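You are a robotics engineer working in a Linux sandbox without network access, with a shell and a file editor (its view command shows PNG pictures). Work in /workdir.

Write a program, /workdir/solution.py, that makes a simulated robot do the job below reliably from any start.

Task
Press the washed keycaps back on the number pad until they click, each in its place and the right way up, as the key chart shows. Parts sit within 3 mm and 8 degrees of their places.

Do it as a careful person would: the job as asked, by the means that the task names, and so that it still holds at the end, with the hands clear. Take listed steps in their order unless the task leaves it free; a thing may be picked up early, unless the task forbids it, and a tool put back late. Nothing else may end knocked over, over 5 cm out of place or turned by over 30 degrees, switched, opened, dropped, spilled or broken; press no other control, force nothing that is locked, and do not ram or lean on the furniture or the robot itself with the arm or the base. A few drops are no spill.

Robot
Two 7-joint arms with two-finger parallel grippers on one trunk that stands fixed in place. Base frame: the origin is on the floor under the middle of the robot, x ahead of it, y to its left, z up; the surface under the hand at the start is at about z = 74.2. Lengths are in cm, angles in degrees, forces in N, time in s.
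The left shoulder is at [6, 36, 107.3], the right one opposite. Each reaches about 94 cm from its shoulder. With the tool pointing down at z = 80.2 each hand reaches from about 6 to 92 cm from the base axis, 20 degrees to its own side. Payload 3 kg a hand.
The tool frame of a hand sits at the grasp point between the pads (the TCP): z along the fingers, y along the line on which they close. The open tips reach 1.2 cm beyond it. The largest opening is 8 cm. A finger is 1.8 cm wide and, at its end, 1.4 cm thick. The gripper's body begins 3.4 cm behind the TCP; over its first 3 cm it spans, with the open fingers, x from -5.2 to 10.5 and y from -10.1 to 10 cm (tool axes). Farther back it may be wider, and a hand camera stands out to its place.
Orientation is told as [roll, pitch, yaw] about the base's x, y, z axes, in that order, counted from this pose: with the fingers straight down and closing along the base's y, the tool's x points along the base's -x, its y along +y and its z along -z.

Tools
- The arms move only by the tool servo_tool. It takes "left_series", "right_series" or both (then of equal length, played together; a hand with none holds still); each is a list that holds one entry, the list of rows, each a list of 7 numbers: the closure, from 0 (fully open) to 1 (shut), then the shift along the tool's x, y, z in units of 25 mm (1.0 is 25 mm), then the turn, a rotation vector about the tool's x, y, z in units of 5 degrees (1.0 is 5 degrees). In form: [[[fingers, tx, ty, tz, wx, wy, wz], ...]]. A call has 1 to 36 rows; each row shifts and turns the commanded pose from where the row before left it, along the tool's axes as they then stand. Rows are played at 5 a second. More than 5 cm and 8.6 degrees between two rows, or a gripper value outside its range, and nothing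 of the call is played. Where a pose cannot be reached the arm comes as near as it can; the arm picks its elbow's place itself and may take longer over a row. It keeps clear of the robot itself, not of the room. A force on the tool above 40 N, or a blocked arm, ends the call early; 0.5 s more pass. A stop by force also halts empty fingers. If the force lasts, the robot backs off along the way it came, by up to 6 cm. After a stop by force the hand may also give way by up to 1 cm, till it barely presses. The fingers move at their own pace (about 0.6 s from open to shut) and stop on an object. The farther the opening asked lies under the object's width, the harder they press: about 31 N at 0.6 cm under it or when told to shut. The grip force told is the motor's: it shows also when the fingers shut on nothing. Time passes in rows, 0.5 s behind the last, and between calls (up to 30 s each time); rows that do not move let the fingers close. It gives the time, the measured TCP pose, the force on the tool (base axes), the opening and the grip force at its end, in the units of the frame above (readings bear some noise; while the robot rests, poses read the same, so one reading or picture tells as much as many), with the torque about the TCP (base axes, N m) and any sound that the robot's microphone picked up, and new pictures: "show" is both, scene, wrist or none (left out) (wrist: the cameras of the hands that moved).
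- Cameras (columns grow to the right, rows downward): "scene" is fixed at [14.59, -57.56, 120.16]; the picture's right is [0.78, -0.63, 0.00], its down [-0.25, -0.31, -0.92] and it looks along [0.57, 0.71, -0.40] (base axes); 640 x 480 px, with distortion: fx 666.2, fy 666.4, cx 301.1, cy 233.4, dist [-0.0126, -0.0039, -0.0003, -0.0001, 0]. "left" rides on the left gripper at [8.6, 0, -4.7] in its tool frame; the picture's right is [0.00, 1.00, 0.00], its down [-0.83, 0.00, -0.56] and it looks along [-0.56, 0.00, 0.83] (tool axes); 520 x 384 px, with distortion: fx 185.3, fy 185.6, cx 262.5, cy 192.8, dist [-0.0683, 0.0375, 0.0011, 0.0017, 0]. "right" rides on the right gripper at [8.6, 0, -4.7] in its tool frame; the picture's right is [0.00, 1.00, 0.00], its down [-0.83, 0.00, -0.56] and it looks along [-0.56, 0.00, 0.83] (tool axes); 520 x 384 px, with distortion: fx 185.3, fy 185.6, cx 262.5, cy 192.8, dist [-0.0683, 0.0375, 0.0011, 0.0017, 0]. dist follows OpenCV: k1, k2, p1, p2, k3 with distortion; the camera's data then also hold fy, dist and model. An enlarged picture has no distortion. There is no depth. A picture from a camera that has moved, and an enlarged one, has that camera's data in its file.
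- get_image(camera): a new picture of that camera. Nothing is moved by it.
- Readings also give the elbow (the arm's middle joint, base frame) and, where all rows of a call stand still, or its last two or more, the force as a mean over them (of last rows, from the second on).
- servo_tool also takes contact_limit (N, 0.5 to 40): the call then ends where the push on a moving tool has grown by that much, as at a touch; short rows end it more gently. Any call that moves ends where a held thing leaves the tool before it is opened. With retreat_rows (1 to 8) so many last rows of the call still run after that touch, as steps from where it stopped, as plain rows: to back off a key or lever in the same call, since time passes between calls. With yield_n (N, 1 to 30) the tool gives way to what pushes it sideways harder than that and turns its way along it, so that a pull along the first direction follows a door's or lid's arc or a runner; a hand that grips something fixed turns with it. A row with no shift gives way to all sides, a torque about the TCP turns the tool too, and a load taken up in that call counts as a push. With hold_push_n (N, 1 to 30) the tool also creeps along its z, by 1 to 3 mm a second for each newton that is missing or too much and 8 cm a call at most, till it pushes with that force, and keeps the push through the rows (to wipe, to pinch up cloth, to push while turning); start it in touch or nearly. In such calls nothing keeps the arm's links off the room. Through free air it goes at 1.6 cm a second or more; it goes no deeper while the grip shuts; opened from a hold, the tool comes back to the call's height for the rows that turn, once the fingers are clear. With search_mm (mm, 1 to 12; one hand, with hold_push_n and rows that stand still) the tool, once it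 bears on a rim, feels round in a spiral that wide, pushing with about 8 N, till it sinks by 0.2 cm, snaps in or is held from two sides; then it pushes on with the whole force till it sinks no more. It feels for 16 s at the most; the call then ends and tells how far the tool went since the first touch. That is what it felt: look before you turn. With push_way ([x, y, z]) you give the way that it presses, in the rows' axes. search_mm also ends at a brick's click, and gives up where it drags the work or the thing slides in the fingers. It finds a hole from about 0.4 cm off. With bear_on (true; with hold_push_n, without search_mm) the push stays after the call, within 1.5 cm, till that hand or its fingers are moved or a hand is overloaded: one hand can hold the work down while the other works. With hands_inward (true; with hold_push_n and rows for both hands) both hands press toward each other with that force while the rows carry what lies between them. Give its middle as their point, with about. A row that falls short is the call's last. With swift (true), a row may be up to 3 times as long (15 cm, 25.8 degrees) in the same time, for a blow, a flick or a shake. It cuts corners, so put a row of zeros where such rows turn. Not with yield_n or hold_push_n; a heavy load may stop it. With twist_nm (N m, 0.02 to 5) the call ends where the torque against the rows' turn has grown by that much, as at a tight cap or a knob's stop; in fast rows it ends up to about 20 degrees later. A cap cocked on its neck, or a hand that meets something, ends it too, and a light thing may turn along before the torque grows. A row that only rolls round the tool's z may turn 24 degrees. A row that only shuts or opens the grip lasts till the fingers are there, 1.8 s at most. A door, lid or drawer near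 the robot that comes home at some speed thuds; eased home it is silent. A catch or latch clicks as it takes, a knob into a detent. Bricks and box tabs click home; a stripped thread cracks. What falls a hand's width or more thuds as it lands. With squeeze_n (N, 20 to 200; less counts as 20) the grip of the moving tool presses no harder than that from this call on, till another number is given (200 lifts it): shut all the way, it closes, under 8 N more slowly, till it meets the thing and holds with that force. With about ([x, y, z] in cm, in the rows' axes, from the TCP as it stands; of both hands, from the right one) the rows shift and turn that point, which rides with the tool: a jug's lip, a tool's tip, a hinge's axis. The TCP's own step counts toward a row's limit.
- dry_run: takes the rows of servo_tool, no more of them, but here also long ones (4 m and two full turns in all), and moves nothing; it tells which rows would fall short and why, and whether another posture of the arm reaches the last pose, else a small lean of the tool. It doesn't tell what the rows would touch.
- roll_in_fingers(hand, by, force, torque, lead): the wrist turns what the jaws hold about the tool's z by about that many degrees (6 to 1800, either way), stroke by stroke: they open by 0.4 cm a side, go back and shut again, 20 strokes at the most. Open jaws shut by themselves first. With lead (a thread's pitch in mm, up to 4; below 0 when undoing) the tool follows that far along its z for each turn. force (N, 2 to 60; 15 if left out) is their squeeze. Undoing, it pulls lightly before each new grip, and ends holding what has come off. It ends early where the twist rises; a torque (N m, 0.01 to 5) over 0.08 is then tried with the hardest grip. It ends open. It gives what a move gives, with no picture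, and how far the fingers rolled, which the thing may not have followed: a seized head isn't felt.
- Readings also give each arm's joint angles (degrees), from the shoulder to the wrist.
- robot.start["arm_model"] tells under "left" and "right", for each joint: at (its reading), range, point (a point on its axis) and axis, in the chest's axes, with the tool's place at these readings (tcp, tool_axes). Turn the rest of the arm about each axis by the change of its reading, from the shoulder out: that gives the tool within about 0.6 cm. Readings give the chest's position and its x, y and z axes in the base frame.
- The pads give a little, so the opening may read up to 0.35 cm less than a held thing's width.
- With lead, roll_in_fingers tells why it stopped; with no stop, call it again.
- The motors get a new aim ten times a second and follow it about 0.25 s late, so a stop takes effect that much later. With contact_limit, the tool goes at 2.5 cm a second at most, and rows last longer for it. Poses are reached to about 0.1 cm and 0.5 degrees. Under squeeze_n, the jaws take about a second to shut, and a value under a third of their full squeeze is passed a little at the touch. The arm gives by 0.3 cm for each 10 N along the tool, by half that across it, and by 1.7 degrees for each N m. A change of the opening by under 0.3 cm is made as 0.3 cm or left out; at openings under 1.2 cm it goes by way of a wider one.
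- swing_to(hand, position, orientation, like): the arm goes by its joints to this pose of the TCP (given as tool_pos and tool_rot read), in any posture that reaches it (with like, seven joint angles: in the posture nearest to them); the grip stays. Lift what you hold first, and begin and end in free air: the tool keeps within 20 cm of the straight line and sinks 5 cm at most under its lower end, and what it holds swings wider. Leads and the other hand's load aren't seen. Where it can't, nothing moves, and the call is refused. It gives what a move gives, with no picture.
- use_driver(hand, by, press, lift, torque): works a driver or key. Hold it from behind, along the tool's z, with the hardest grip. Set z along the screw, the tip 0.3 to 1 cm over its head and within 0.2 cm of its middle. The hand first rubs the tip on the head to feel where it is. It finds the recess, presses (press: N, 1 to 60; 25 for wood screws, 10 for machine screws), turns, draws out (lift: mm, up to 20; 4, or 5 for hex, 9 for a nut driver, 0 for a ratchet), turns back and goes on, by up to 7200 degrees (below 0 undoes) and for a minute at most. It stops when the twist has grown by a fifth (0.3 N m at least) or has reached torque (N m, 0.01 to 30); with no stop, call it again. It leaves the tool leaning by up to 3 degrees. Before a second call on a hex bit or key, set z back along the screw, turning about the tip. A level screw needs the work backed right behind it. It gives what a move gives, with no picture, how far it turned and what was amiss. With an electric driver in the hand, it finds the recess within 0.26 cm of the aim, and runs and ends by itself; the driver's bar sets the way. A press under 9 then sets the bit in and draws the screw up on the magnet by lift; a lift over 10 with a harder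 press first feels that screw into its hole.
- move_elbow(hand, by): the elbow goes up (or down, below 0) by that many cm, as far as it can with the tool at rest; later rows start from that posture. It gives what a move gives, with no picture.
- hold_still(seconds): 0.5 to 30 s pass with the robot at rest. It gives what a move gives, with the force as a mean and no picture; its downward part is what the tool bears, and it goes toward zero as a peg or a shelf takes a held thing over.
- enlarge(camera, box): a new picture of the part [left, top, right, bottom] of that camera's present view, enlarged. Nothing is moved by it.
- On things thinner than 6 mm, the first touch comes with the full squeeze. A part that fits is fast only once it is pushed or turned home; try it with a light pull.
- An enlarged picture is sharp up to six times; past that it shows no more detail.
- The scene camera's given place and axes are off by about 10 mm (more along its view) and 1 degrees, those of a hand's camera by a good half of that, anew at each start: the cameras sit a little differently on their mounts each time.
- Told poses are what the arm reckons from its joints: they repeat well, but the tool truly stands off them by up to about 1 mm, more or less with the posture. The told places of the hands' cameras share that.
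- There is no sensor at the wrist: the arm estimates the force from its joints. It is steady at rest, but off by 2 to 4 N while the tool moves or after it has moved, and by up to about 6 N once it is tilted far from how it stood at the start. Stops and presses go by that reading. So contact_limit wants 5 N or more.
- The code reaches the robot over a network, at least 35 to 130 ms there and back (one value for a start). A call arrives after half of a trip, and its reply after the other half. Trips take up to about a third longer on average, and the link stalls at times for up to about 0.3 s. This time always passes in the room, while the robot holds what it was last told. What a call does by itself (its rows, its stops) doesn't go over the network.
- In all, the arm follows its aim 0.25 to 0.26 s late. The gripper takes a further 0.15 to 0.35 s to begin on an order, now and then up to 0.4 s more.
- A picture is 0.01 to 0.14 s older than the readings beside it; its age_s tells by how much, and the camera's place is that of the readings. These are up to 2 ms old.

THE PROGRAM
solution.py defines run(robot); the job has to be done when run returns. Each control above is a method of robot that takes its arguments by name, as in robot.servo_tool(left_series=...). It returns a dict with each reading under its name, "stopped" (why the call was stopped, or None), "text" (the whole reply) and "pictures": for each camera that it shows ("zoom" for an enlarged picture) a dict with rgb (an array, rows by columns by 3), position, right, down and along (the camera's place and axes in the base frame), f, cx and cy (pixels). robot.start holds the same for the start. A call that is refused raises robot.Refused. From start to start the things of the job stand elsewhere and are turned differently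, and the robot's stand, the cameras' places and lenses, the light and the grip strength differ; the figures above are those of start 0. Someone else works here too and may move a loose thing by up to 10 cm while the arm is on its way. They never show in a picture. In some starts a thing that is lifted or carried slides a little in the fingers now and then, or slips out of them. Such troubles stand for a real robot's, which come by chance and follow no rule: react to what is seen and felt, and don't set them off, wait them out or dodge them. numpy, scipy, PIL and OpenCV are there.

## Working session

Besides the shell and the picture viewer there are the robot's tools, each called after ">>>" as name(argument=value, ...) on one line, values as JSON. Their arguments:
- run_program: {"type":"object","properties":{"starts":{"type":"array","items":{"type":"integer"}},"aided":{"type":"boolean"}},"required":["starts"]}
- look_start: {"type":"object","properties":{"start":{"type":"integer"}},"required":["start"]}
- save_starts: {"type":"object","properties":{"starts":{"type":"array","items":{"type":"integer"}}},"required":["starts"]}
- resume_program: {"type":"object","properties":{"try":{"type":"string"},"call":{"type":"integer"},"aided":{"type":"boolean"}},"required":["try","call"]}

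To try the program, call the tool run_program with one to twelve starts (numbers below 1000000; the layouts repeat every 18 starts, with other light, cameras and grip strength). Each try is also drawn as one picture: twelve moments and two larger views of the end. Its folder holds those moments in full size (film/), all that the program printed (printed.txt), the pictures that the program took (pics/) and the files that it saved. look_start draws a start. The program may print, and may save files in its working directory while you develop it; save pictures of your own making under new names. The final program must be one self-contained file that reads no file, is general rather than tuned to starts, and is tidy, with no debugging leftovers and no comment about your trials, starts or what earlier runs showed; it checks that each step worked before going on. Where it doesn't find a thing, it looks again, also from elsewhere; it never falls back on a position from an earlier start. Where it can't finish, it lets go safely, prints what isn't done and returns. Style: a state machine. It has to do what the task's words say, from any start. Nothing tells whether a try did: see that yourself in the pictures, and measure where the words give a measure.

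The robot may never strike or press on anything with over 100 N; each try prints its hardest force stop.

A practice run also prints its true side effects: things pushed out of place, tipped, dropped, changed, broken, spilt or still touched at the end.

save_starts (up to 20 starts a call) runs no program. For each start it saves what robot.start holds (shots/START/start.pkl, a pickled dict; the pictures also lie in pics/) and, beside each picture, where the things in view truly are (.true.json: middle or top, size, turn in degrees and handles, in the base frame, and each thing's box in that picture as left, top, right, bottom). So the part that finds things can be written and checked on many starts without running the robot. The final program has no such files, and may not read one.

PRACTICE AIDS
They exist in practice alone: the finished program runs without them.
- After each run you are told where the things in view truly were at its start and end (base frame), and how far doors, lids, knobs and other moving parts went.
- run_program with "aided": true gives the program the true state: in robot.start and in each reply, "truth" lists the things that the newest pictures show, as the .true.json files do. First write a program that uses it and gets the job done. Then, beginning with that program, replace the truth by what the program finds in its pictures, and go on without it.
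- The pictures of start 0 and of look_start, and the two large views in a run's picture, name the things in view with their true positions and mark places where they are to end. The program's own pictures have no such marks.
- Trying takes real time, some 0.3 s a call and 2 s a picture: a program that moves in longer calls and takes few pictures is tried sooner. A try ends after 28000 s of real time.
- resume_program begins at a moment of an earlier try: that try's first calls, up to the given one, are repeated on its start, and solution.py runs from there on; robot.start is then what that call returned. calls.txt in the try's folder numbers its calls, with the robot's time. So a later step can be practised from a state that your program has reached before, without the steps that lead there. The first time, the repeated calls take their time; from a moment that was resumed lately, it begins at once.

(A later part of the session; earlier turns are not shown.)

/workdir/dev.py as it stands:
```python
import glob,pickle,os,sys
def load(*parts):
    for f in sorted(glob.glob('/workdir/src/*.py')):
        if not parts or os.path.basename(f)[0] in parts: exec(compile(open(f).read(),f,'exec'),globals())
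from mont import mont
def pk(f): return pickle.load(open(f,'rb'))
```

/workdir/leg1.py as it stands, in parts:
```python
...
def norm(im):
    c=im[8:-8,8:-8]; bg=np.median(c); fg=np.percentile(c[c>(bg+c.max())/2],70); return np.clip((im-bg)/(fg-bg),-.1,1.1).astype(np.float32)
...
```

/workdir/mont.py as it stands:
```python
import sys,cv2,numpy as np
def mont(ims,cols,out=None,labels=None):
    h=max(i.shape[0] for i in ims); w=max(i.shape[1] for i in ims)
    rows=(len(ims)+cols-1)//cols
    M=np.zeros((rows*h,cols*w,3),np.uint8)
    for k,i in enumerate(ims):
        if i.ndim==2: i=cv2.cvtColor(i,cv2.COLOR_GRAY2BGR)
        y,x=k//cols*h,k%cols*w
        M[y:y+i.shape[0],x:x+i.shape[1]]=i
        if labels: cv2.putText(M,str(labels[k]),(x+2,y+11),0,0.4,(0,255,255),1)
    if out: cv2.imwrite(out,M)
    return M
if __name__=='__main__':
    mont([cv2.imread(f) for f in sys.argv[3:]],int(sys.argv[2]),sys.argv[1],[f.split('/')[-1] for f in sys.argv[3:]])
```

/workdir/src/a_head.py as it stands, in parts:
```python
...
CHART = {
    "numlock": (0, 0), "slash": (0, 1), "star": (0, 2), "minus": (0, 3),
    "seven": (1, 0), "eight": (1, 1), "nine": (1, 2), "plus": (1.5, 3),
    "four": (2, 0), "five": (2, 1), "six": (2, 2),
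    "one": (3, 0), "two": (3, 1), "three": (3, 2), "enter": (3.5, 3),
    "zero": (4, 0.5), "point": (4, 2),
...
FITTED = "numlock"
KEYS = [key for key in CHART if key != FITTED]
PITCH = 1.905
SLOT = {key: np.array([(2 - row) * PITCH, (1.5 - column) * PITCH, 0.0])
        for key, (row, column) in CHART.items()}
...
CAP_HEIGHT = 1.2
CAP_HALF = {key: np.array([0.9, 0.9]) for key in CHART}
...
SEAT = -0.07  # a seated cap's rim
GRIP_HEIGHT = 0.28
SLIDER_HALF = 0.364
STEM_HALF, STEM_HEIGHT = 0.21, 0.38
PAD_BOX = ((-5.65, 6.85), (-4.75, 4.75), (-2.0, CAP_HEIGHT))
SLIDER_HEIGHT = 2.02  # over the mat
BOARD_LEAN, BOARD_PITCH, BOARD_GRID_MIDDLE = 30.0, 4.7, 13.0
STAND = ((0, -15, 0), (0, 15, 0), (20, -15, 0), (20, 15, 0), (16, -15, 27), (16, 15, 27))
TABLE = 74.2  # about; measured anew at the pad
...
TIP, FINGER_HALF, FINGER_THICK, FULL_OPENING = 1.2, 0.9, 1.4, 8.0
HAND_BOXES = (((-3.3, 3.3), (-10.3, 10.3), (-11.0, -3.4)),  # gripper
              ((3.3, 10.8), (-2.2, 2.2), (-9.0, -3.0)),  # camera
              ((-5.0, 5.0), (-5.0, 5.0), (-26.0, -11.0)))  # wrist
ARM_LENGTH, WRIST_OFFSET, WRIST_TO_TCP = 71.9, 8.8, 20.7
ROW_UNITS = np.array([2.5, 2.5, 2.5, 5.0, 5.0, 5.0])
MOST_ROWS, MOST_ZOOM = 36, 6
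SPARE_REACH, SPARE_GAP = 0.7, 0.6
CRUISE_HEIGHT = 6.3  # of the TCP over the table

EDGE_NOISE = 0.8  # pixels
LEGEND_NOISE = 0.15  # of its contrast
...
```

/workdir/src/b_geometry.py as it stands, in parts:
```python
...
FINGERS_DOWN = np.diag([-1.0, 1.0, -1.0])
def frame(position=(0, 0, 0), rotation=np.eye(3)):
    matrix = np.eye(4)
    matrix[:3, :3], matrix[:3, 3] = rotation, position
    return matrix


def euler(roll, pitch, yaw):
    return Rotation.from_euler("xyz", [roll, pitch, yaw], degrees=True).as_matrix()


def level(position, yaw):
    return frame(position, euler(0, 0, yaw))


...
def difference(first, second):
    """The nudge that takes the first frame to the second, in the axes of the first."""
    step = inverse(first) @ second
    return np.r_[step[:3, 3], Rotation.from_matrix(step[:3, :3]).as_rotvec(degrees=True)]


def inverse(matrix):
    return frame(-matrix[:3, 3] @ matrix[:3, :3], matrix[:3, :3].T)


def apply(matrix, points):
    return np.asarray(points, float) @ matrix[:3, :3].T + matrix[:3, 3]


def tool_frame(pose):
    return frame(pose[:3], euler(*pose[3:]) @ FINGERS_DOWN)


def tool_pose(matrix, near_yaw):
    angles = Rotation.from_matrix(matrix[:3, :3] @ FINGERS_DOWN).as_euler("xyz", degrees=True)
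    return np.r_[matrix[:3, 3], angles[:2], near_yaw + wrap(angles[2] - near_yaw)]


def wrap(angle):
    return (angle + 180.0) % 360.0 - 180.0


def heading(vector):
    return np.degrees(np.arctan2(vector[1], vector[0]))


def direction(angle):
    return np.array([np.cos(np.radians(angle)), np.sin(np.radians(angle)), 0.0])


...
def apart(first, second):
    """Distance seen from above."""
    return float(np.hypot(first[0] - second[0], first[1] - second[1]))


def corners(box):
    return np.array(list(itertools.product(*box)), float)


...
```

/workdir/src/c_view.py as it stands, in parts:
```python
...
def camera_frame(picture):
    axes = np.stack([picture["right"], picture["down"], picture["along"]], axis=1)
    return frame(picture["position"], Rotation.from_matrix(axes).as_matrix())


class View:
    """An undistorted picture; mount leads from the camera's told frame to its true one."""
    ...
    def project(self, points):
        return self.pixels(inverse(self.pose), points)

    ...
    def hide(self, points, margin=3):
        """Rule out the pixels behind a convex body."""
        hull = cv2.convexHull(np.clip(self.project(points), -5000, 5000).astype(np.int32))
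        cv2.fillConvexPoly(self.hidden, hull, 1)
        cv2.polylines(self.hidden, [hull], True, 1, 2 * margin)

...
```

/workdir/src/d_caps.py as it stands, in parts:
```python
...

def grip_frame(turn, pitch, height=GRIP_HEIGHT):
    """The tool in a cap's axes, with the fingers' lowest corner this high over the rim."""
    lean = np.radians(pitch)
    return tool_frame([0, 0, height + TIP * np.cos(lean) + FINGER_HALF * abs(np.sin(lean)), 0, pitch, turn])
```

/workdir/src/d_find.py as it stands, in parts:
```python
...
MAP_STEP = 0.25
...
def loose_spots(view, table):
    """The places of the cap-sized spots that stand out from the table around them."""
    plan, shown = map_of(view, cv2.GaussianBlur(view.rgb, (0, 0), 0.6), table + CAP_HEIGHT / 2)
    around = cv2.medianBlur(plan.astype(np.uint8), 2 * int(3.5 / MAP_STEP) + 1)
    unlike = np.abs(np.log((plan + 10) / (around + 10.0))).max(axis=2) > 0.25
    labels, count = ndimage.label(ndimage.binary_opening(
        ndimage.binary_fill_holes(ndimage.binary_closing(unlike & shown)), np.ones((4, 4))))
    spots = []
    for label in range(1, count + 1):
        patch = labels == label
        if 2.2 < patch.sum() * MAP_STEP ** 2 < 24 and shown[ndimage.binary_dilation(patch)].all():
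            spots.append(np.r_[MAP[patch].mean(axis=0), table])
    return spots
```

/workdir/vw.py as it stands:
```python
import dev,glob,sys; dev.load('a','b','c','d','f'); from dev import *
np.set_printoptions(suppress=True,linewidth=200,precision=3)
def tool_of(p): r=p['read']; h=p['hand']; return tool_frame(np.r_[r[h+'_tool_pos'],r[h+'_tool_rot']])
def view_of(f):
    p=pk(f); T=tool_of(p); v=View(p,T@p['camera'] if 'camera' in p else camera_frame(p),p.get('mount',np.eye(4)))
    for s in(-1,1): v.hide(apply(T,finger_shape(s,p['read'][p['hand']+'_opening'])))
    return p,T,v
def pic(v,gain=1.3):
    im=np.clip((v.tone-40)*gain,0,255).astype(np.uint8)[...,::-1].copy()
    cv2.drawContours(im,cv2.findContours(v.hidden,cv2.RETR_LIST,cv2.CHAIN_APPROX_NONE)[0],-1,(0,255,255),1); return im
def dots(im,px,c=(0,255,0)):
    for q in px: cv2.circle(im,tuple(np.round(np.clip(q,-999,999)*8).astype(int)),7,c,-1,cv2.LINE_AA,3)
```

```bash
cd /workdir && python3 - <<'EOF'
s=open('src/d_find.py').read()
s=s.replace('''    unlike = np.abs(np.log((plan + 10) / (around + 10.0))).max(axis=2) > 0.25
''','''    contrast = np.log((plan + 10) / (around + 10.0))
    unlike = np.abs(contrast).max(axis=2) > 0.25
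''').replace('''        if 2.2 < patch.sum() * MAP_STEP ** 2 < 24 and shown[ndimage.binary_dilation(patch)].all():
''','''        if (2.2 < patch.sum() * MAP_STEP ** 2 < 24 and shown[ndimage.binary_dilation(patch)].all()
                and np.percentile(contrast[patch, 2], 15) < -0.2):
''')
open('src/d_find.py','w').write(s)
EOF
python3 blob1.py
cat > src/f_arm.py <<'EOF'


# ---------------------------------------------------------------- the arms

def shell(box, spacing):
    """Points on the faces of a box."""
    axes = [np.linspace(low, high, int(np.ceil((high - low) / spacing)) + 1) for low, high in box]
    points = np.array(list(itertools.product(*axes)))
    return points[np.isclose(points[..., None], np.array(box)).any(axis=(1, 2))]


HAND_BODY = np.vstack([shell(box, 2.6) for box in HAND_BOXES])
FINGER_END = shell(((-FINGER_HALF, FINGER_HALF), (0, FINGER_THICK), (-1.0, TIP)), 0.35)


def finger_ends(opening):
    """Points on the ends of both fingers, in the tool's axes."""
    return np.vstack([(FINGER_END + [0, opening / 2, 0]) * [1, side, 1] for side in (-1, 1)])


def finger_shape(side, opening):
    """A whole finger's corners in the tool's axes; side is 1 or -1."""
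    sections = ((TIP, FINGER_HALF, 0.0, FINGER_THICK), (-1.0, 1.0, 0.0, 1.6), (-3.4, 1.2, 1.0, 3.2))
    return np.array([[edge * half, side * (opening / 2 + y), z]
                     for z, half, inner, outer in sections for edge in (-1, 1) for y in (inner, outer)])


class Arm:
    """One arm with its hand and camera."""

    def __init__(self, robot, side):
        self.robot, self.side = robot, side
        self.outward = 1 if side == "left" else -1
        self.readings = robot.start
        model = robot.start["arm_model"][side]
        self.shoulder = np.add(robot.start["chest position"], model["point"][0])
        self.wrist_range = np.sort(np.multiply(model["range"][6], self.outward))
        self.lens = robot.start["pictures"][side]
        self.camera = inverse(self.tool) @ camera_frame(self.lens)
        self.mount = np.eye(4)
        self.pad = None  # the pad as this arm has it
        self.closure = 0.0
        self.aim = tool_pose(self.tool, 0.0)  # the commanded pose, which the rows continue
        self.doubt = 1.0  # the variance of that, over the variance of a pose at rest

    @property
    def tool(self):
        return tool_frame(np.r_[self.readings[self.side + "_tool_pos"], self.readings[self.side + "_tool_rot"]])

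    @property
    def pose(self):
        return tool_pose(self.tool, self.aim[5])

    @property
    def opening(self):
        return self.readings[self.side + "_opening"]

    def spare_reach(self, pose):
        """The cm left before the arm is stretched; below zero also where the wrist can't turn so far."""
        tool = tool_frame(pose)
        axis = tool[:3, 2]
        inward = self.shoulder - (tool[:3, 3] - WRIST_TO_TCP * axis)
        across = inward - (inward @ axis) * axis
        stretch = np.hypot(np.linalg.norm(across) - WRIST_OFFSET, inward @ axis)
        nominal = pose[5] - heading(pose[:3] - self.shoulder)
        turn = nominal + wrap(np.degrees(np.arctan2(across @ tool[:3, 1], across @ tool[:3, 0])) - nominal)
        low, high = self.wrist_range
        return min(ARM_LENGTH - stretch, (turn - low - 4) / 3, (high - 4 - turn) / 3)

    def pose_for(self, tool):
        """The pose of a tool frame, with the yaw inside the wrist's range if it can be."""
        return tool_pose(tool, self.wrist_range.mean() + heading(tool[:3, 3] - self.shoulder))

    def move(self, *poses, opening=None, step=4.0, rest=0, **options):
        """Go through these poses, then stand for some rows; returns why it stopped, or None."""
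        if opening is not None:
            self.closure = float(np.clip(1 - opening / FULL_OPENING, 0, 1))
        track = [self.aim]
        for pose in poses:
            track += steps_between(track[-1], pose, step, min(8.0, 4.0 * step))
        track += track[-1:] * rest
        frames = [tool_frame(pose) for pose in track]
        rows = [[self.closure, *(difference(*pair) / ROW_UNITS).tolist()] for pair in zip(frames, frames[1:])]
        self.doubt += (apart(track[0], track[-1]) / 20) ** 2
        for first in range(0, len(rows), MOST_ROWS):
            self.readings = self.robot.servo_tool(**{self.side + "_series": [rows[first:first + MOST_ROWS]]},
                                                  **options)
            self.aim = track[min(first + MOST_ROWS, len(rows))]
            if self.readings["stopped"]:
                self.aim, self.doubt = self.pose, 100.0
                return self.readings["stopped"]
        lag = self.pose - self.aim
        if rest >= 2:
            if np.abs(lag[:3]).max() > 0.2 or np.abs(lag[3:]).max() > 1:
                self.doubt = 100.0
            gain = self.doubt / (self.doubt + 1)
            self.aim, self.doubt = self.aim + gain * lag, gain + 0.1
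        return None

    def ease_down(self, pose, **options):
        """Come down onto a pose ever more slowly, which is how the motors meet it most closely."""
        return self.move(*(raised(pose, by) for by in (1.2, 0.85, 0.55, 0.3, 0.12, 0)), step=1.2, rest=4, **options)

    def look(self, points=None):
        """An enlarged picture of these points (of all in view, if none), with the fingers ruled out."""
        size = np.array(self.lens["rgb"].shape[1::-1])
        low, high = np.zeros(2), size - 1
        if points is not None:
            pixels = View(self.lens, self.tool @ self.camera, self.mount).project(points)
            middle = (pixels.min(axis=0) + pixels.max(axis=0)) / 2
            half = (size - 1) / 2 * np.clip((np.ptp(pixels, axis=0) / size).max(), 1 / MOST_ZOOM, 1)
            middle = np.clip(middle, half, size - 1 - half)
            low, high = middle - half, middle + half
        box = [int(round(edge)) for edge in (*low, *high)]
        picture = self.robot.enlarge(camera=self.side, box=box)["pictures"]["zoom"]
        view = View(picture, self.tool @ self.camera, self.mount)
        for side in (-1, 1):
            view.hide(apply(self.tool, finger_shape(side, self.opening)))
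        return view


def steps_between(first, second, step, turn):
    change = np.asarray(second, float) - first
    count = int(np.ceil(max(np.linalg.norm(change[:3]) / step, np.abs(change[3:]).sum() / turn, 1)))
    return [first + change * (k + 1) / count for k in range(count)]


def raised(pose, by):
    return pose + np.array([0, 0, by, 0, 0, 0])


# ---------------------------------------------------------------- the room

def box_gaps(points, place, box):
    box = np.array(box)
    return (np.abs(apply(inverse(place), points) - box.mean(axis=1)) - np.ptp(box, axis=1) / 2).max(axis=1)


def cap_box(key):
    return *np.outer(CAP_HALF[key], [-1, 1]), (0, CAP_HEIGHT)


def box_around(point, half):
    return point + corners([(-half, half), (-half, half), (0, CAP_HEIGHT)])


class Room:
    """What is known to stand on the table, and the ways between it."""

    def __init__(self):
        self.table = TABLE
        self.pad = None
        self.stand = None
        self.seated = {FITTED}
        self.loose = {}  # the frame of each loose cap that has been read
        self.spots = []  # the places of things that haven't

    def pad_parts(self):
        """The boxes that make up the pad, in its axes: (frame, box)."""
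        parts = [(np.eye(4), (*PAD_BOX[:2], (PAD_BOX[2][0], 0)))]
        for key in CHART:
            parts.append((frame(SLOT[key] + [0, 0, SEAT]), cap_box(key)) if key in self.seated
                         else (frame(SLOT[key]), STEM_BOX))
        return parts

    def gap(self, points, but=None):
        """The least gap between these points and the pad, the stand and the loose things but one."""
        things = [(self.pad @ place, box) for place, box in self.pad_parts()]
        things += [(place, cap_box(key)) for key, place in self.loose.items() if key != but]
        things += [(frame(spot), SPOT_BOX) for spot in self.spots]
        middle = points.mean(axis=0)
        span = np.linalg.norm(points - middle, axis=1).max()
        return min([self.off_stand(points).min()] + [box_gaps(points, place, box).min() for place, box in things
                                                     if apart(place[:, 3], middle) < span + np.ptp(box)])

    def clearance(self, pose):
        """The least gap between the hand's body and the things around."""
        points = apply(tool_frame(pose), HAND_BODY)
        gaps = [points[:, 2].min() - self.table - CAP_HEIGHT]
        if self.pad is not None:
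            gaps.append(box_gaps(points, self.pad, PAD_BOX).min())
        if self.stand is not None:
            gaps.append(self.off_stand(np.vstack([points, pose[:3]])).min())
        return min(gaps)

    def off_stand(self, points):
        ahead, left, up = apply(inverse(self.stand), points).T
        lean = np.radians(BOARD_LEAN)
        depth, half, height = np.max(STAND, axis=0)
        return np.max([up * np.sin(lean) - ahead * np.cos(lean), np.abs(left) - half,
                       ahead - depth, up - height], axis=0)

    def allows(self, arm, *poses):
        return all(arm.spare_reach(pose) > SPARE_REACH and self.clearance(pose) > SPARE_GAP for pose in poses)

    def viewpoint(self, arm, target, distance, angle, pitch=0, yaw=0):
        """A pose with the target this far from the camera and this many degrees off the tool's z, or None.

        The hand leans toward its shoulder and keeps farther off where it must.
        """
        for lean, farther in ((0, 0), (15, 0), (30, 3), (45, 8)):
            sight = (distance + farther) * np.array([-np.sin(np.radians(angle)), 0, np.cos(np.radians(angle))])
            axes = euler(0, -lean, heading(target - arm.shoulder)) @ euler(0, pitch, yaw) @ FINGERS_DOWN
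            pose = arm.pose_for(frame(target - axes @ (arm.camera[:3, 3] + sight), axes))
            if self.allows(arm, pose) and pose[2] > self.table + CRUISE_HEIGHT - 0.5 and pitch - lean > -60:
                return pose
        return None

    def route(self, arm, start, goal):
        """Waypoints that pass over the caps and the pad and keep off the stand, or None."""
        cruise = self.table + CRUISE_HEIGHT
        ends = [raised(pose, max(cruise - pose[2], 0)) for pose in (start, goal)]
        for pull, lift in ((0, 0), (5, 1), (10, 3), (16, 3), (24, 6)):
            inner = [raised(pose, lift) - np.r_[pull * direction(heading(pose[:3] - arm.shoulder)), 0, 0, 0]
                     for pose in ends]
            way = [ends[0], *(inner if pull else []), ends[1]]
            track = [pose for pair in zip(way, way[1:]) for pose in steps_between(*pair, 2.0, 8.0)]
            reach = min(SPARE_REACH, arm.spare_reach(ends[0])) - 0.3
            gap = min(SPARE_GAP, self.clearance(ends[0])) - 0.1
            if all(arm.spare_reach(pose) > reach and self.clearance(pose) > gap for pose in track):
                way = [start, *way, goal]
                return [pose for before, pose in zip(way, way[1:]) if not np.allclose(before, pose)] or [goal]
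        return None
EOF
python3 - <<'EOF'
s=open('/workdir/src/d_caps.py').read()
i=s.index('\n\ndef grip_frame')
open('/workdir/src/d_caps.py','w').write(s[:i])
s=open('/workdir/src/a_head.py').read()
s=s.replace('''SLIDER_HEIGHT = 2.02''','''STEM_BOX = ((-STEM_HALF, STEM_HALF), (-STEM_HALF, STEM_HALF), (0, STEM_HEIGHT))
SPOT_BOX = ((-1.5, 1.5), (-1.5, 1.5), (0, 1.8))
SLIDER_HEIGHT = 2.02''')
s=s.replace('''EDGE_NOISE =''','''LOOK_LIFT = 4.8  # of the hand over a cap that it looks at
SLACK = 0.7  # of the open fingers around a cap
LOW_RELEASE = 0.3  # of a cap's rim over the sliders

EDGE_NOISE =''')
s=s.replace('''PITCH = 1.905
''','''# In this order all but the last three have room for the fingers beside them.
ORDER = ["zero", "point", "star", "three", "six", "four", "enter", "minus",
         "slash", "one", "five", "nine", "seven", "plus", "two", "eight"]
PITCH = 1.905
''')
open('/workdir/src/a_head.py','w').write(s)
EOF
cat > src/g_plan.py <<'EOF'


# ---------------------------------------------------------------- choosing grips

# grip: the tool in the cap's axes; rest: the cap's frame at a stop on the table, None if it goes to the pad.
Plan = namedtuple("Plan", "key arm grip rest")


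def grip_frame(turn, pitch, height=GRIP_HEIGHT):
    """The tool in a cap's axes, with the fingers' lowest corner this high over the rim."""
    lean = np.radians(pitch)
    return tool_frame([0, 0, height + TIP * np.cos(lean) + FINGER_HALF * abs(np.sin(lean)), 0, pitch, turn])


def grip_width(key, grip):
    return 2 * CAP_HALF[key][np.abs(grip[:2, 1]).argmax()]


def upright(cap):
    return level(cap[:3, 3], heading(cap[:, 0]))


def release_height(room, key, grip):
    """How low a cap can be held over its slot with the fingers clear of the pad, also as they open."""
    width = grip_width(key, grip)
    points = SLOT[key] + apply(grip, np.vstack([finger_ends(width), finger_ends(width + SLACK)]))
    height = LOW_RELEASE
    for place, box in room.pad_parts():
        over = box_gaps(points * [1, 1, 0], frame(place[:3, 3] * [1, 1, 0]), (*box[:2], (-9, 9))) < 0.05
        if over.any():
            height = max(height, place[2, 3] + box[2][1] + 0.1 - points[over, 2].min())
    return height


def can_take(room, arm, key, cap, grip):
    pose = arm.pose_for(cap @ grip)
    fingers = apply(cap @ grip, finger_ends(grip_width(key, grip) + SLACK))
    return room.allows(arm, pose, raised(pose, LOOK_LIFT)) and room.gap(fingers, but=key) > 0.2


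def grips_for_slot(room, arms, key):
    """The (arm, grip) pairs that put a cap on its stem, with the least lean and from lowest down."""
    for pitch in (0, 8, 16, -8, 24):
        options = []
        for turn, arm in itertools.product((0, 90, 270, 180), arms):
            grip = grip_frame(turn, pitch)
            height = release_height(room, key, grip)
            pose = arm.pose_for(room.pad @ frame(SLOT[key] + [0, 0, height]) @ grip)
            if room.allows(arm, pose, raised(pose, LOOK_LIFT)):
                options.append((height, arm, grip))
        if options:
            lowest = min(height for height, _, _ in options)
            return [(arm, grip) for height, arm, grip in options if height < lowest + 0.2]
    return []


def free_places(room, key):
    """Frames for a cap on the table beside the pad, well clear of everything."""
    for ahead, left in sorted(itertools.product(range(-16, 5, 2), range(-22, 23, 2)), key=lambda at: np.hypot(*at)):
        place = apply(room.pad, [ahead, left, -SLIDER_HEIGHT])
        if room.gap(box_around(place, 1.5), but=key) > 2.6:
            yield from (level(place, heading(room.pad[:, 0]) + turn) for turn in (0, 90, -90, 180))


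def make_plan(room, arms, key):
    """How to bring a loose cap to its slot, or to a place from which that can be done; None if neither."""
    cap = upright(room.loose[key])
    arms = sorted(arms, key=lambda arm: max(apart(arm.shoulder, cap[:, 3]), apart(arm.shoulder, room.pad[:, 3])))
    final = grips_for_slot(room, arms, key)
    for arm, grip in final:
        if can_take(room, arm, key, cap, grip):
            return Plan(key, arm, grip, None)
    for pitch in (0, 10, -10, 20, -20, 30, 40, 50):
        for turn, arm in itertools.product((0, 90, 270, 180), arms):
            grip = grip_frame(turn, pitch)
            if not can_take(room, arm, key, cap, grip):
                continue
            for rest in free_places(room, key):
                if can_take(room, arm, key, rest, grip) and any(
                        can_take(room, other, key, rest, other_grip) for other, other_grip in final):
                    return Plan(key, arm, grip, rest)
    return None


def press_pose(room, arms, key):
    """(arm, pose) with the end of one open finger on a seated cap and the other beside the keys, or None."""
    for arm, turn, side in itertools.product(arms, (0, 180, 90, 270), (1, -1)):
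        top = arm.pad @ level(SLOT[key] + [0, 0, SEAT + CAP_HEIGHT], turn)
        pose = arm.pose_for(top @ tool_frame([0, side * (FULL_OPENING + FINGER_THICK) / 2, TIP, 0, 0, 0]))
        if room.allows(arm, raised(pose, -1), raised(pose, 3)):
            yield arm, pose
EOF
cat > plan1.py <<'EOF'
import dev,time; dev.load('a','b','c','d','f','g'); from dev import *
np.set_printoptions(suppress=True,linewidth=200,precision=2)
TR=pk('truth.pkl'); LY=pk('lay.pkl')
class R: pass
for L in range(18):
    r=R(); r.start=pk(f'shots/{L}/start.pkl'); A=[Arm(r,'left'),Arm(r,'right')]
    room=Room(); room.pad=level(LY[L]['pad'],(-15,0,15)[L%3]); room.stand=LY[L]['chart'] if L not in(3,6,13) else level(LY[L]['pad']+[16,0,-2],0)
    for a in A: a.pad=room.pad
    room.loose={k:level(np.array(t['centre'])-[0,0,.6],t['yaw']-90) for k,t in TR[L].items() if k in KEYS}
    out=[]; t=time.time()
    for k in ORDER:
        if k not in room.loose: out.append(k+'?'); room.seated.add(k); continue
        s=k[:3]+':'
        for i in range(2):
            p=make_plan(room,A,k)
            if p is None: s+='NONE'+str(room.loose[k][:2,3]); break
            po=tool_pose(p.grip,90); s+=f'{p.arm.side[0]}{po[5]:.0f}'+(f'/{po[4]:.0f}' if abs(po[4])>1 else '')
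            if p.rest is None:
                h=release_height(room,k,p.grip); s+=f'^{h:.2f}' if h>.31 else ''; break
            room.loose[k]=p.rest; s+='>'
        if not list(press_pose(room,A,k)): s+='NOPRESS'
        del room.loose[k]; room.seated.add(k); out.append(s)
    print(L,' '.join(out),round(time.time()-t,1))
EOF
python3 plan1.py
```

```text
019 16 vis 15 missed [] err [0.3 0.3 0.4 0.2 0.2 0.2 0.3 0.2 0.5 0.4 0.4 0.4 0.4 0.2 0.4] 0.07
020 5 vis 6 missed [5] err [0.2 0.2 0.1 0.2 0.3] 0.05
066 12 vis 12 missed [] err [0.5 0.5 0.5 0.3 0.3 0.3 0.3 0.3 0.3 0.2 0.2 0.2] 0.06
067 5 vis 5 missed [13] err [0.2 0.1 0.2 0.1] 0.05
1left 16 vis 16 missed [36] err [1.2 1.3 1.3 1.  1.3 0.7 1.3 1.3 1.3 0.6 1.2 1.2 0.6 0.8 1.1] 0.07
1right 8 vis 9 missed [51] err [0.8 0.4 0.4 0.7 0.6 0.4 0.4 0.6] 0.05
3left 11 vis 9 missed [30] err [1.4 1.1 1.3 0.8 1.  1.5 0.8 1.4] 0.07
3right 8 vis 11 missed [49, 46, 55] err [0.6 0.1 0.3 0.5 0.5 0.3 0.  0.5] 0.06
8left 15 vis 15 missed [] err [1.1 0.9 0.8 1.5 1.  1.6 0.8 0.7 0.5 1.8 1.1 0.5 1.6 1.3 1.2] 0.07
8right 14 vis 14 missed [54, 73, 45] err [2.  2.2 1.4 1.7 2.3 2.3 1.1 1.2 1.4 1.2 1.6] 0.07
9left 13 vis 14 missed [44] err [1.5 1.6 1.4 1.4 1.6 1.8 1.5 1.5 1.5 1.6 1.6 1.5 1.3] 0.07
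9right 9 vis 9 missed [] err [0.3 0.5 0.3 0.2 0.4 0.1 0.2 0.4 0.2] 0.06
0 zer:r0 poi:r90 sta:l0 thr:r0 six:r0 fou:l0 ent:l90 min:l90 sla:l90 one:l0 fiv:l90 nin:r0 sev:r180 plu:l0^0.95 two:l0^0.95 eig:l180/30>l0^0.95 0.4
1 zer:r0 poi:r0>r90 sta:l0 thr:l0 six:r0 fou:l-90 ent:r90 min:l-90 sla:l180>r90 one:r0 fiv:l-90 nin:r0 sev:l0 plu:r0^0.95 two:l0^0.95 eig:l0^0.95 0.4
2 zer:r0 poi:r90 sta:l90>r0 thr:r0 six:r0 fou:l0 ent:r90 min:r-90 sla:l180>r90 one:r-90/-10>r0 fiv:l-90 nin:r0 sev:r0 plu:l0^0.95 two:r0^0.95 eig:l0^0.95 0.5
3 zer:l0 poi:l90 sta:l0/-10>l0 thr:l0 six:l0 fou:l0 ent:r90 min:l90 sla:NONE[83.3  2. ] one:r0 fiv:l90 nin:r0 sev:l0 plu:l0^0.95 two:l0^0.95 eig:l0^0.95 0.4
4 zer:NONE[86.   3.7] poi:r90/40>l90 sta:l180/8 thr:l0 six:r0>l0 fou:l0 ent:l-90/10>l90 min:l180/8^0.95 sla:l90 one:NONE[88.6 -4.5] fiv:l90 nin:r0>l0 sev:l0 plu:l0^0.95 two:l90^0.95 eig:l0^0.95 0.7
5 zer:r0 poi:r90 sta:l90/10>l-90 thr:l0 six:l0 fou:l0 ent:r-90 min:l-90 sla:l-90 one:r180/30>l0 fiv:l-90 nin:r0>l0 sev:r0>l0 plu:l0^0.95 two:l0^0.95 eig:l0^0.95 0.6
6 zer:l0 poi:r90 sta:l0 thr:l0 six:r0 fou:l-90/10>l0 ent:r90 min:l90 sla:NONE[83.6 11.4] one:l0 fiv:l90 nin:r0 sev:l0 plu:l0^0.95 two:l90^0.95 eig:l0^0.95 0.4
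7 zer:l0 poi:l90 sta:l180 thr:l90/10>l0 six:l0 fou:l0 ent:r90 min:l90 sla:l-90 one:NONE[82.5  0.2] fiv:l180>l-90 nin:r90>l0 sev:l0 plu:l0^0.95 two:l0^0.95 eig:l0^0.95 0.5
8 zer:r0 poi:r90 sta:l-90 thr:r0 six:r0 fou:l0 ent:r90 min:l-90 sla:l0>r90 one:l90/20>l0 fiv:l-90 nin:r0/10>r0 sev:r0 plu:l0^0.95 two:l0^0.95 eig:NONE[91.1 27.3] 0.5
9 zer:r0 poi:r90 sta:l0 thr:r0 six:r0 fou:l0 ent:r90 min:l90 sla:r0>r90 one:r0 fiv:l90 nin:r0 sev:l0 plu:r0^0.95 two:l0^0.95 eig:l180/-10>r0^0.95 0.4
10 zer:r0 poi:r90 sta:l180 thr:r0 six:r0 fou:l0 ent:r0/20>r90 min:l-90 sla:l90 one:l90>r0 fiv:l90 nin:NONE[ 92.8 -26.2] sev:l0 plu:l0^0.95 two:l0^0.95 eig:l0^0.95 0.4
11 zer:l0 poi:r90/20>r90 sta:l0 thr:r180 six:r180 fou:l0 ent:r0/30>r90 min:l-90 sla:l0>l-90 one:l-90>l0 fiv:l-90 nin:r0>l0 sev:l0 plu:r0^0.95 two:l0^0.95 eig:l0^0.95 0.6
12 zer:r0 poi:l90 sta:l0 thr:l0 six:r0 fou:l0 ent:r90 min:l90 sla:l-90 one:r0 fiv:l90 nin:r0 sev:l0 plu:l0^0.95 two:l0^0.95 eig:l0^0.95 0.4
13 zer:r0 poi:NONE[ 88.1 -14.4] sta:l-90 thr:r0 six:r0 fou:l0 ent:r90 min:r90 sla:r90 one:r180/20>r0 fiv:l-90 nin:r90/-10>r0 sev:r0 plu:r0^0.95 two:l0^0.95 eig:l0^0.95 0.5
14 zer:l0 poi:NONE[84.8 -5.9] sta:l0 thr:l0 six:r0>l0 fou:l0 ent:r0/10>r90 min:l-90 sla:NONE[88.2 13.1] one:NONE[86.7  8. ] fiv:l-90 nin:r0>l0 sev:l0 plu:l-90^0.95 two:l0^0.95 eig:l0/30>l-90^0.95 0.5
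15 zer:l-90 poi:l180>l90 sta:l0 thr:r0 six:l0 fou:l90/20>l0 ent:r0>l90 min:l-90 sla:l90 one:l90>l0 fiv:l90 nin:r0 sev:l0 plu:l0^0.95 two:l0^0.95 eig:l0^0.95 0.5
16 zer:l0 poi:r0/10>l-90 sta:l0 thr:r0 six:r0 fou:l0 ent:r90 min:r90 sla:l0>r90 one:l-90/30>l0 fiv:l-90 nin:r0 sev:r0 plu:l0^0.95 two:l0^0.95 eig:l0/10>l0^0.95 0.5
17 zer:l0 poi:r90 sta:l0 thr:r0 six:r0 fou:l0 ent:r90 min:l-90 sla:l-90 one:NONE[79.7 -6.4] fiv:r90 nin:r0 sev:l0 plu:l0^0.95 two:l0^0.95 eig:l0^0.95 0.4
```

```bash
cd /workdir && cat > plan2.py <<'EOF'
import dev,time; dev.load('a','b','c','d','f','g'); from dev import *
np.set_printoptions(suppress=True,linewidth=200,precision=1)
TR=pk('truth.pkl'); LY=pk('lay.pkl')
class R: pass
for L,k in((3,'slash'),(4,'zero'),(4,'one'),(6,'slash'),(7,'one'),(8,'eight'),(10,'nine'),(13,'point'),(14,'point'),(14,'slash'),(14,'one'),(17,'one')):
    r=R(); r.start=pk(f'shots/{L}/start.pkl'); A=[Arm(r,'left'),Arm(r,'right')]
    room=Room(); room.pad=level(LY[L]['pad'],(-15,0,15)[L%3]); room.stand=LY[L]['chart'] if L not in(3,6,13) else level(LY[L]['pad']+[16,0,-2],0)
    t=TR[L][k]; cap=level(np.array(t['centre'])-[0,0,.6],t['yaw']-90)
    print(L,k,'in chart',apply(inverse(room.stand),cap[:3,3])[:2],'rel yaw',round(wrap(t['yaw']-90-heading(room.stand[:,0]))%90),'dist',[round(apart(a.shoulder,cap[:,3]),1) for a in A])
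    for sk in (0,15,30):
        best=[]
        for a,turn,s,pitch in itertools.product(A,(0,90,180,270),{-sk,sk},(0,10,-10,20,-20,30,40,50)):
            po=a.pose_for(cap@grip_frame(turn+s,pitch,.15)); m=(min(a.spare_reach(po),a.spare_reach(raised(po,4.8))),room.clearance(po))
            best.append((round(min(m[0]-.7,m[1]-.6),1),a.side[0],round(po[5]),pitch,np.array(m)))
        best.sort(key=lambda b:-b[0]); ok=sorted([b for b in best if b[0]>0],key=lambda b:abs(b[3]))
        print('    skew',sk,best[0],'least lean',ok[:1])
EOF
python3 plan2.py
```

```text
3 slash in chart [-1.2 -7. ] rel yaw 19 dist [84.5, 86.2]
    skew 0 (np.float64(-1.0), 'l', -161, 40, array([ 2.2, -0.4])) least lean []
    skew 15 (np.float64(0.3), 'l', -176, 40, array([3.4, 0.9])) least lean [(np.float64(0.3), 'l', -176, 40, array([3.4, 0.9]))]
    skew 30 (np.float64(0.1), 'l', -191, 40, array([4. , 0.7])) least lean [(np.float64(0.1), 'l', -191, 40, array([4. , 0.7]))]
4 zero in chart [-13.   -4.7] rel yaw 52 dist [86.3, 89.3]
    skew 0 (np.float64(-0.9), 'l', -204, 30, array([ 1.3, -0.3])) least lean []
    skew 15 (np.float64(-0.5), 'l', -219, 30, array([0.2, 0.3])) least lean []
    skew 30 (np.float64(-0.9), 'l', -174, 30, array([ 0.5, -0.3])) least lean []
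4 one in chart [-12.4 -13.2] rel yaw 45 dist [92.0, 88.4]
    skew 0 (np.float64(-3.0), 'r', 149, 50, array([-2.3,  0.1])) least lean []
    skew 15 (np.float64(-1.1), 'r', 164, 50, array([-0.4,  0.1])) least lean []
    skew 30 (np.float64(-0.4), 'r', 209, 40, array([0.3, 0.9])) least lean []
6 slash in chart [-3.7  4.2] rel yaw 40 dist [81.4, 90.9]
    skew 0 (np.float64(-0.5), 'l', -140, 40, array([3.1, 0.1])) least lean []
    skew 15 (np.float64(-0.1), 'l', -155, 30, array([4.1, 0.5])) least lean []
    skew 30 (np.float64(0.0), 'l', -20, -10, array([1.6, 0.6])) least lean []
7 one in chart [ -2.  -25.3] rel yaw 42 dist [84.5, 84.6]
    skew 0 (np.float64(-0.3), 'l', -220, 20, array([1. , 0.3])) least lean []
    skew 15 (np.float64(0.5), 'r', 215, 30, array([2.8, 1.1])) least lean [(np.float64(0.2), 'r', 215, 20, array([0.9, 1.2]))]
    skew 30 (np.float64(0.5), 'l', -190, 30, array([2.8, 1.1])) least lean [(np.float64(0.3), 'l', -190, 20, array([1. , 1.1]))]
8 eight in chart [-2.  19.4] rel yaw 28 dist [85.6, 106.1]
    skew 0 (np.float64(-0.1), 'l', -167, 40, array([2.8, 0.5])) least lean []
    skew 15 (np.float64(1.1), 'l', -182, 30, array([2. , 1.7])) least lean [(np.float64(1.1), 'l', -182, 30, array([2. , 1.7]))]
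    skew 30 (np.float64(1.1), 'l', -197, 30, array([1.9, 1.7])) least lean [(np.float64(1.1), 'l', -197, 30, array([1.9, 1.7]))]
10 nine in chart [ -6.4 -32.4] rel yaw 8 dist [106.8, 87.4]
    skew 0 (np.float64(-1.2), 'r', 205, 30, array([-0.5,  1.7])) least lean []
    skew 15 (np.float64(0.3), 'r', 190, 40, array([1.3, 0.9])) least lean [(np.float64(0.3), 'r', 190, 40, array([1.3, 0.9]))]
    skew 30 (np.float64(0.3), 'r', 175, 40, array([1.2, 0.9])) least lean [(np.float64(0.3), 'r', 175, 40, array([1.2, 0.9]))]
13 point in chart [  3.8 -10.7] rel yaw 38 dist [96.3, 84.9]
    skew 0 (np.float64(-3.7), 'r', 38, -20, array([ 0.3, -3.1])) least lean []
    skew 15 (np.float64(-3.1), 'r', 203, 50, array([ 0.9, -2.5])) least lean []
    skew 30 (np.float64(-3.1), 'r', 188, 50, array([ 3.8, -2.5])) least lean []
14 point in chart [-7.7 -7.2] rel yaw 40 dist [89.2, 84.3]
    skew 0 (np.float64(-0.9), 'r', 222, 20, array([-0.2,  2.5])) least lean []
    skew 15 (np.float64(1.1), 'r', 207, 30, array([3.1, 1.7])) least lean [(np.float64(0.5), 'r', 207, 20, array([1.2, 2.5]))]
    skew 30 (np.float64(1.1), 'r', 192, 30, array([3.1, 1.7])) least lean [(np.float64(0.5), 'r', 192, 20, array([1.2, 2.3]))]
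14 slash in chart [-3.6 11.7] rel yaw 39 dist [85.3, 95.7]
    skew 0 (np.float64(-0.8), 'l', -139, 50, array([-0.1, -0. ])) least lean []
    skew 15 (np.float64(0.3), 'l', -154, 40, array([1.5, 0.9])) least lean [(np.float64(0.3), 'l', -154, 40, array([1.5, 0.9]))]
    skew 30 (np.float64(0.3), 'l', -199, 30, array([2.2, 0.9])) least lean [(np.float64(0.3), 'l', -199, 30, array([2.2, 0.9]))]
14 one in chart [-5.3  6.6] rel yaw 59 dist [85.4, 91.9]
    skew 0 (np.float64(-0.2), 'l', -209, 30, array([2. , 0.4])) least lean []
    skew 15 (np.float64(0.8), 'l', -194, 30, array([2.1, 1.4])) least lean [(np.float64(0.8), 'l', -194, 30, array([2.1, 1.4]))]
    skew 30 (np.float64(1.0), 'l', -179, 30, array([1.7, 1.6])) least lean [(np.float64(1.0), 'l', -179, 30, array([1.7, 1.6]))]
17 one in chart [-4.8  3.4] rel yaw 38 dist [85.0, 79.4]
    skew 0 (np.float64(-0.3), 'r', 217, 20, array([2.1, 0.3])) least lean []
    skew 15 (np.float64(0.5), 'l', -218, 30, array([2.4, 1.1])) least lean [(np.float64(0.4), 'r', 22, -10, array([3.5, 1. ]))]
    skew 30 (np.float64(0.9), 'l', -203, 30, array([2.4, 1.5])) least lean [(np.float64(0.4), 'r', 7, -10, array([3.4, 1. ]))]
```

```bash
cd /workdir && python3 - <<'EOF'
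s=open('src/f_arm.py').read()
a=s.index('    def gap(self'); b=s.index('    def off_stand')
s=s[:a]+'''    def gap(self, points, but=None):
        """The least gap between these points and the stand, the pad and the loose things but one."""
        if self.stand is None:
            return np.inf
        gaps = [self.off_stand(points).min()]
        points = points[points[:, 2] < self.table + 5]
        if len(points):
            things = [(self.pad @ place, box) for place, box in self.pad_parts()]
            things += [(place, cap_box(key)) for key, place in self.loose.items() if key != but]
            things += [(frame(spot), SPOT_BOX) for spot in self.spots]
            middle = points.mean(axis=0)
            span = np.linalg.norm(points - middle, axis=1).max()
            gaps += [box_gaps(points, place, box).min() for place, box in things
                     if apart(place[:, 3], middle) < span + np.ptp(box) + 3]
        return min(gaps)

    def clearance(self, pose):
        """The least gap between the hand's body and the things around."""
        points = apply(tool_frame(pose), HAND_BODY)
        return min(points[:, 2].min() - self.table, self.gap(np.vstack([points, pose[:3] + [0, 0, 4]])))

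'''+s[b:]
s=s.replace("shell(box, 2.6)","shell(box, 1.4)")
s=s.replace('''    def allows(self, arm, *poses):
        return all(arm.spare_reach(pose) > SPARE_REACH and self.clearance(pose) > SPARE_GAP for pose in poses)
''','''    def allows(self, arm, *poses):
        return (all(arm.spare_reach(pose) > SPARE_REACH for pose in poses)
                and all(self.clearance(pose) > SPARE_GAP for pose in poses))
''')
open('src/f_arm.py','w').write(s)
s=open('src/g_plan.py').read()
a=s.index('def grip_frame'); b=s.index('def upright')
s=s[:a]+'''def grip_frame(turn, pitch, height=GRIP_HEIGHT, short=0.0):
    """The tool in a cap's axes, the fingers' lowest corner this high over the rim and so far short of the middle."""
    lean = np.radians(pitch)
    position = np.sign(pitch) * short * direction(turn)
    position[2] = height + TIP * np.cos(lean) + FINGER_HALF * abs(np.sin(lean))
    return tool_frame([*position, 0, pitch, turn])


# Grips that will do for bringing a cap nearer, the plainest first; askew, the fingers turn the cap as they shut.
FETCH_GRIPS = [grip_frame(turn + skew, pitch, DEEP_GRIP, short) for short, skew, pitch, turn in sorted(
    itertools.product((0, 0.6), (0, 10, -10, 20, -20, 30, -30), range(-25, 51, 5), (0, 90, 270, 180)),
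    key=lambda grip: 50 * grip[0] + 1.5 * abs(grip[1]) + abs(grip[2]))]


def grip_width(key, grip):
    return 2 * CAP_HALF[key] @ np.abs(grip[:2, 1])


'''+s[b:]
a=s.index('    for pitch in (0, 10, -10, 20'); b=s.index('def press_pose')
s=s[:a]+'''    for grip, arm in itertools.product(FETCH_GRIPS if final else [], arms):
        if can_take(room, arm, key, cap, grip):
            for rest in free_places(room, key):
                if can_take(room, arm, key, rest, grip) and any(
                        can_take(room, other, key, rest, other_grip) for other, other_grip in final):
                    return Plan(key, arm, grip, rest)
    return None


'''+s[b:]
s=s.replace('def press_pose(room, arms, key):','def press_poses(room, arms, key):').replace('"""(arm, pose) with the end of one open finger on a seated cap and the other beside the keys, or None."""','"""Each (arm, pose) that has the end of one open finger on a seated cap, and the other beside the keys."""')
open('src/g_plan.py','w').write(s)
s=open('src/a_head.py').read()
s=s.replace("GRIP_HEIGHT = 0.28\n","GRIP_HEIGHT, DEEP_GRIP = 0.28, 0.17  # of the fingers' ends over a cap's rim\n").replace("SPARE_REACH, SPARE_GAP = 0.7, 0.6","SPARE_REACH, SPARE_GAP = 0.5, 0.6")
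open('src/a_head.py','w').write(s)
s=open('plan1.py').read().replace('press_pose(','press_poses(').replace("""if abs(po[4])>1 else '')""","""if abs(po[4])>1 else '')+('s' if apart(po,[0,0])>.1 else '')""")
open('plan1.py','w').write(s)
EOF
python3 plan1.py
```

```text
0 zer:r0 poi:r90 sta:l0 thr:r0 six:r0 fou:l0 ent:l90 min:l90 sla:l90 one:l0 fiv:l90 nin:r0 sev:r180 plu:l0^0.95 two:l0^0.95 eig:l180/30>l0^0.95 0.4
1 zer:r0 poi:r0>r90 sta:l0 thr:l0 six:r0 fou:l-90 ent:r90 min:l-90 sla:l180>r90 one:r0 fiv:l-90 nin:r0 sev:l0 plu:r0^0.95 two:l0^0.95 eig:l0^0.95 0.5
2 zer:r0 poi:r90 sta:l90>r0 thr:r0 six:r0 fou:l0 ent:r90 min:r-90 sla:l180>r90 one:r-90/-5>r0 fiv:l-90 nin:r0 sev:r0 plu:l0^0.95 two:r0^0.95 eig:l0^0.95 0.5
3 zer:l0 poi:l90 sta:l0/-10>l0 thr:l0 six:l0 fou:l0 ent:r90 min:l90 sla:l160/40>l90 one:r0 fiv:l90 nin:r0 sev:l0 plu:l0^0.95 two:l0^0.95 eig:l0^0.95 0.6
4 zer:l-90/30>l0 poi:r90/35>l90 sta:l180/8 thr:l0 six:r0>l0 fou:l0 ent:l0/-5>l-90 min:l90/8 sla:l90 one:r150/45>l0 fiv:l90 nin:r0>l0 sev:l0 plu:l0^0.95 two:l90^0.95 eig:l0^0.95 0.9
5 zer:r0 poi:r90 sta:l90/10>l-90 thr:l0 six:l0 fou:l0 ent:r-90 min:l-90 sla:l-90 one:r180/25>l0 fiv:l-90 nin:r0>l0 sev:r0>l0 plu:l0^0.95 two:l0^0.95 eig:l0^0.95 0.6
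6 zer:l0 poi:r90 sta:l0 thr:l0 six:r0 fou:l90/-5>l0 ent:r90 min:l90 sla:l80/30>l90 one:l0 fiv:l90 nin:r0 sev:l0 plu:l0^0.95 two:l90^0.95 eig:l0^0.95 0.5
7 zer:l0 poi:l90 sta:l180 thr:l0/-5>l0 six:l0 fou:l0 ent:r90 min:l90 sla:l-90 one:r90/-20>l0 fiv:l180>l90 nin:r90>l0 sev:l0 plu:l0^0.95 two:l0^0.95 eig:l0^0.95 0.6
8 zer:r0 poi:r90 sta:l-90 thr:r0 six:r0 fou:l0 ent:r90 min:l-90 sla:l0>r90 one:l90/15>r0 fiv:l-90 nin:r180/-5>l0 sev:r0 plu:l0^0.95 two:l0^0.95 eig:l80/25>l0^0.95 0.6
9 zer:r0 poi:r90 sta:l0 thr:r0 six:r0 fou:l0 ent:r90 min:l90 sla:r0>r90 one:r0 fiv:l90 nin:r0 sev:l0 plu:r0^0.95 two:l0^0.95 eig:l180/-5>r0^0.95 0.5
10 zer:r0 poi:r90 sta:l180 thr:r0 six:r0 fou:l0 ent:r180/-20>r90 min:l-90 sla:l90 one:l90>r0 fiv:l90 nin:r80/35>l180 sev:l0 plu:l0^0.95 two:l0^0.95 eig:l0^0.95 0.6
11 zer:l0 poi:r-90/-15>r90 sta:l0 thr:r180 six:r180 fou:l0 ent:r0/25>r90 min:l-90 sla:l0>l-90 one:l-90>l0 fiv:l-90 nin:r0>l0 sev:l0 plu:r0^0.95 two:l0^0.95 eig:l0^0.95 0.6
12 zer:r0 poi:l90 sta:l0 thr:l0 six:r0 fou:l0 ent:r90 min:l90 sla:l-90 one:r0 fiv:l90 nin:r0 sev:l0 plu:l0^0.95 two:l0^0.95 eig:l0^0.95 0.3
13 zer:r0 poi:NONE[ 88.1 -14.4] sta:l-90 thr:r0 six:r0 fou:l0 ent:r90 min:r90 sla:r90 one:r180/15>r0 fiv:l-90 nin:r90/-5>r0 sev:r0 plu:r0^0.95 two:l0^0.95 eig:l0^0.95 0.7
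14 zer:l0 poi:r-90/-20>l-90 sta:l0 thr:l0 six:r0>l0 fou:l0 ent:r180/-10>r90 min:l-90 sla:l260/40>l-90 one:l180/25>l180 fiv:l-90 nin:r0>l0 sev:l0 plu:l-90^0.95 two:l0^0.95 eig:l180/-20>l-90^0.95 0.9
15 zer:l-90 poi:l180>l90 sta:l0 thr:r0 six:l0 fou:l-90/-20>l0 ent:r0>l90 min:l-90 sla:l90 one:l90>l0 fiv:l90 nin:r0 sev:l0 plu:l0^0.95 two:l0^0.95 eig:l0^0.95 0.7
16 zer:l0 poi:r-90>r90 sta:l0 thr:r0 six:r0 fou:l0 ent:r90 min:r90 sla:l0>r90 one:l-90/30>r0 fiv:l-90 nin:r0 sev:r0 plu:l0^0.95 two:l0^0.95 eig:l180/-5>r0^0.95 0.6
17 zer:l0 poi:r90 sta:l0 thr:r0 six:r0 fou:l0 ent:r90 min:l-90 sla:l-90 one:r180/25>r0 fiv:r90 nin:r0 sev:l0 plu:l0^0.95 two:l0^0.95 eig:l0^0.95 0.5
```

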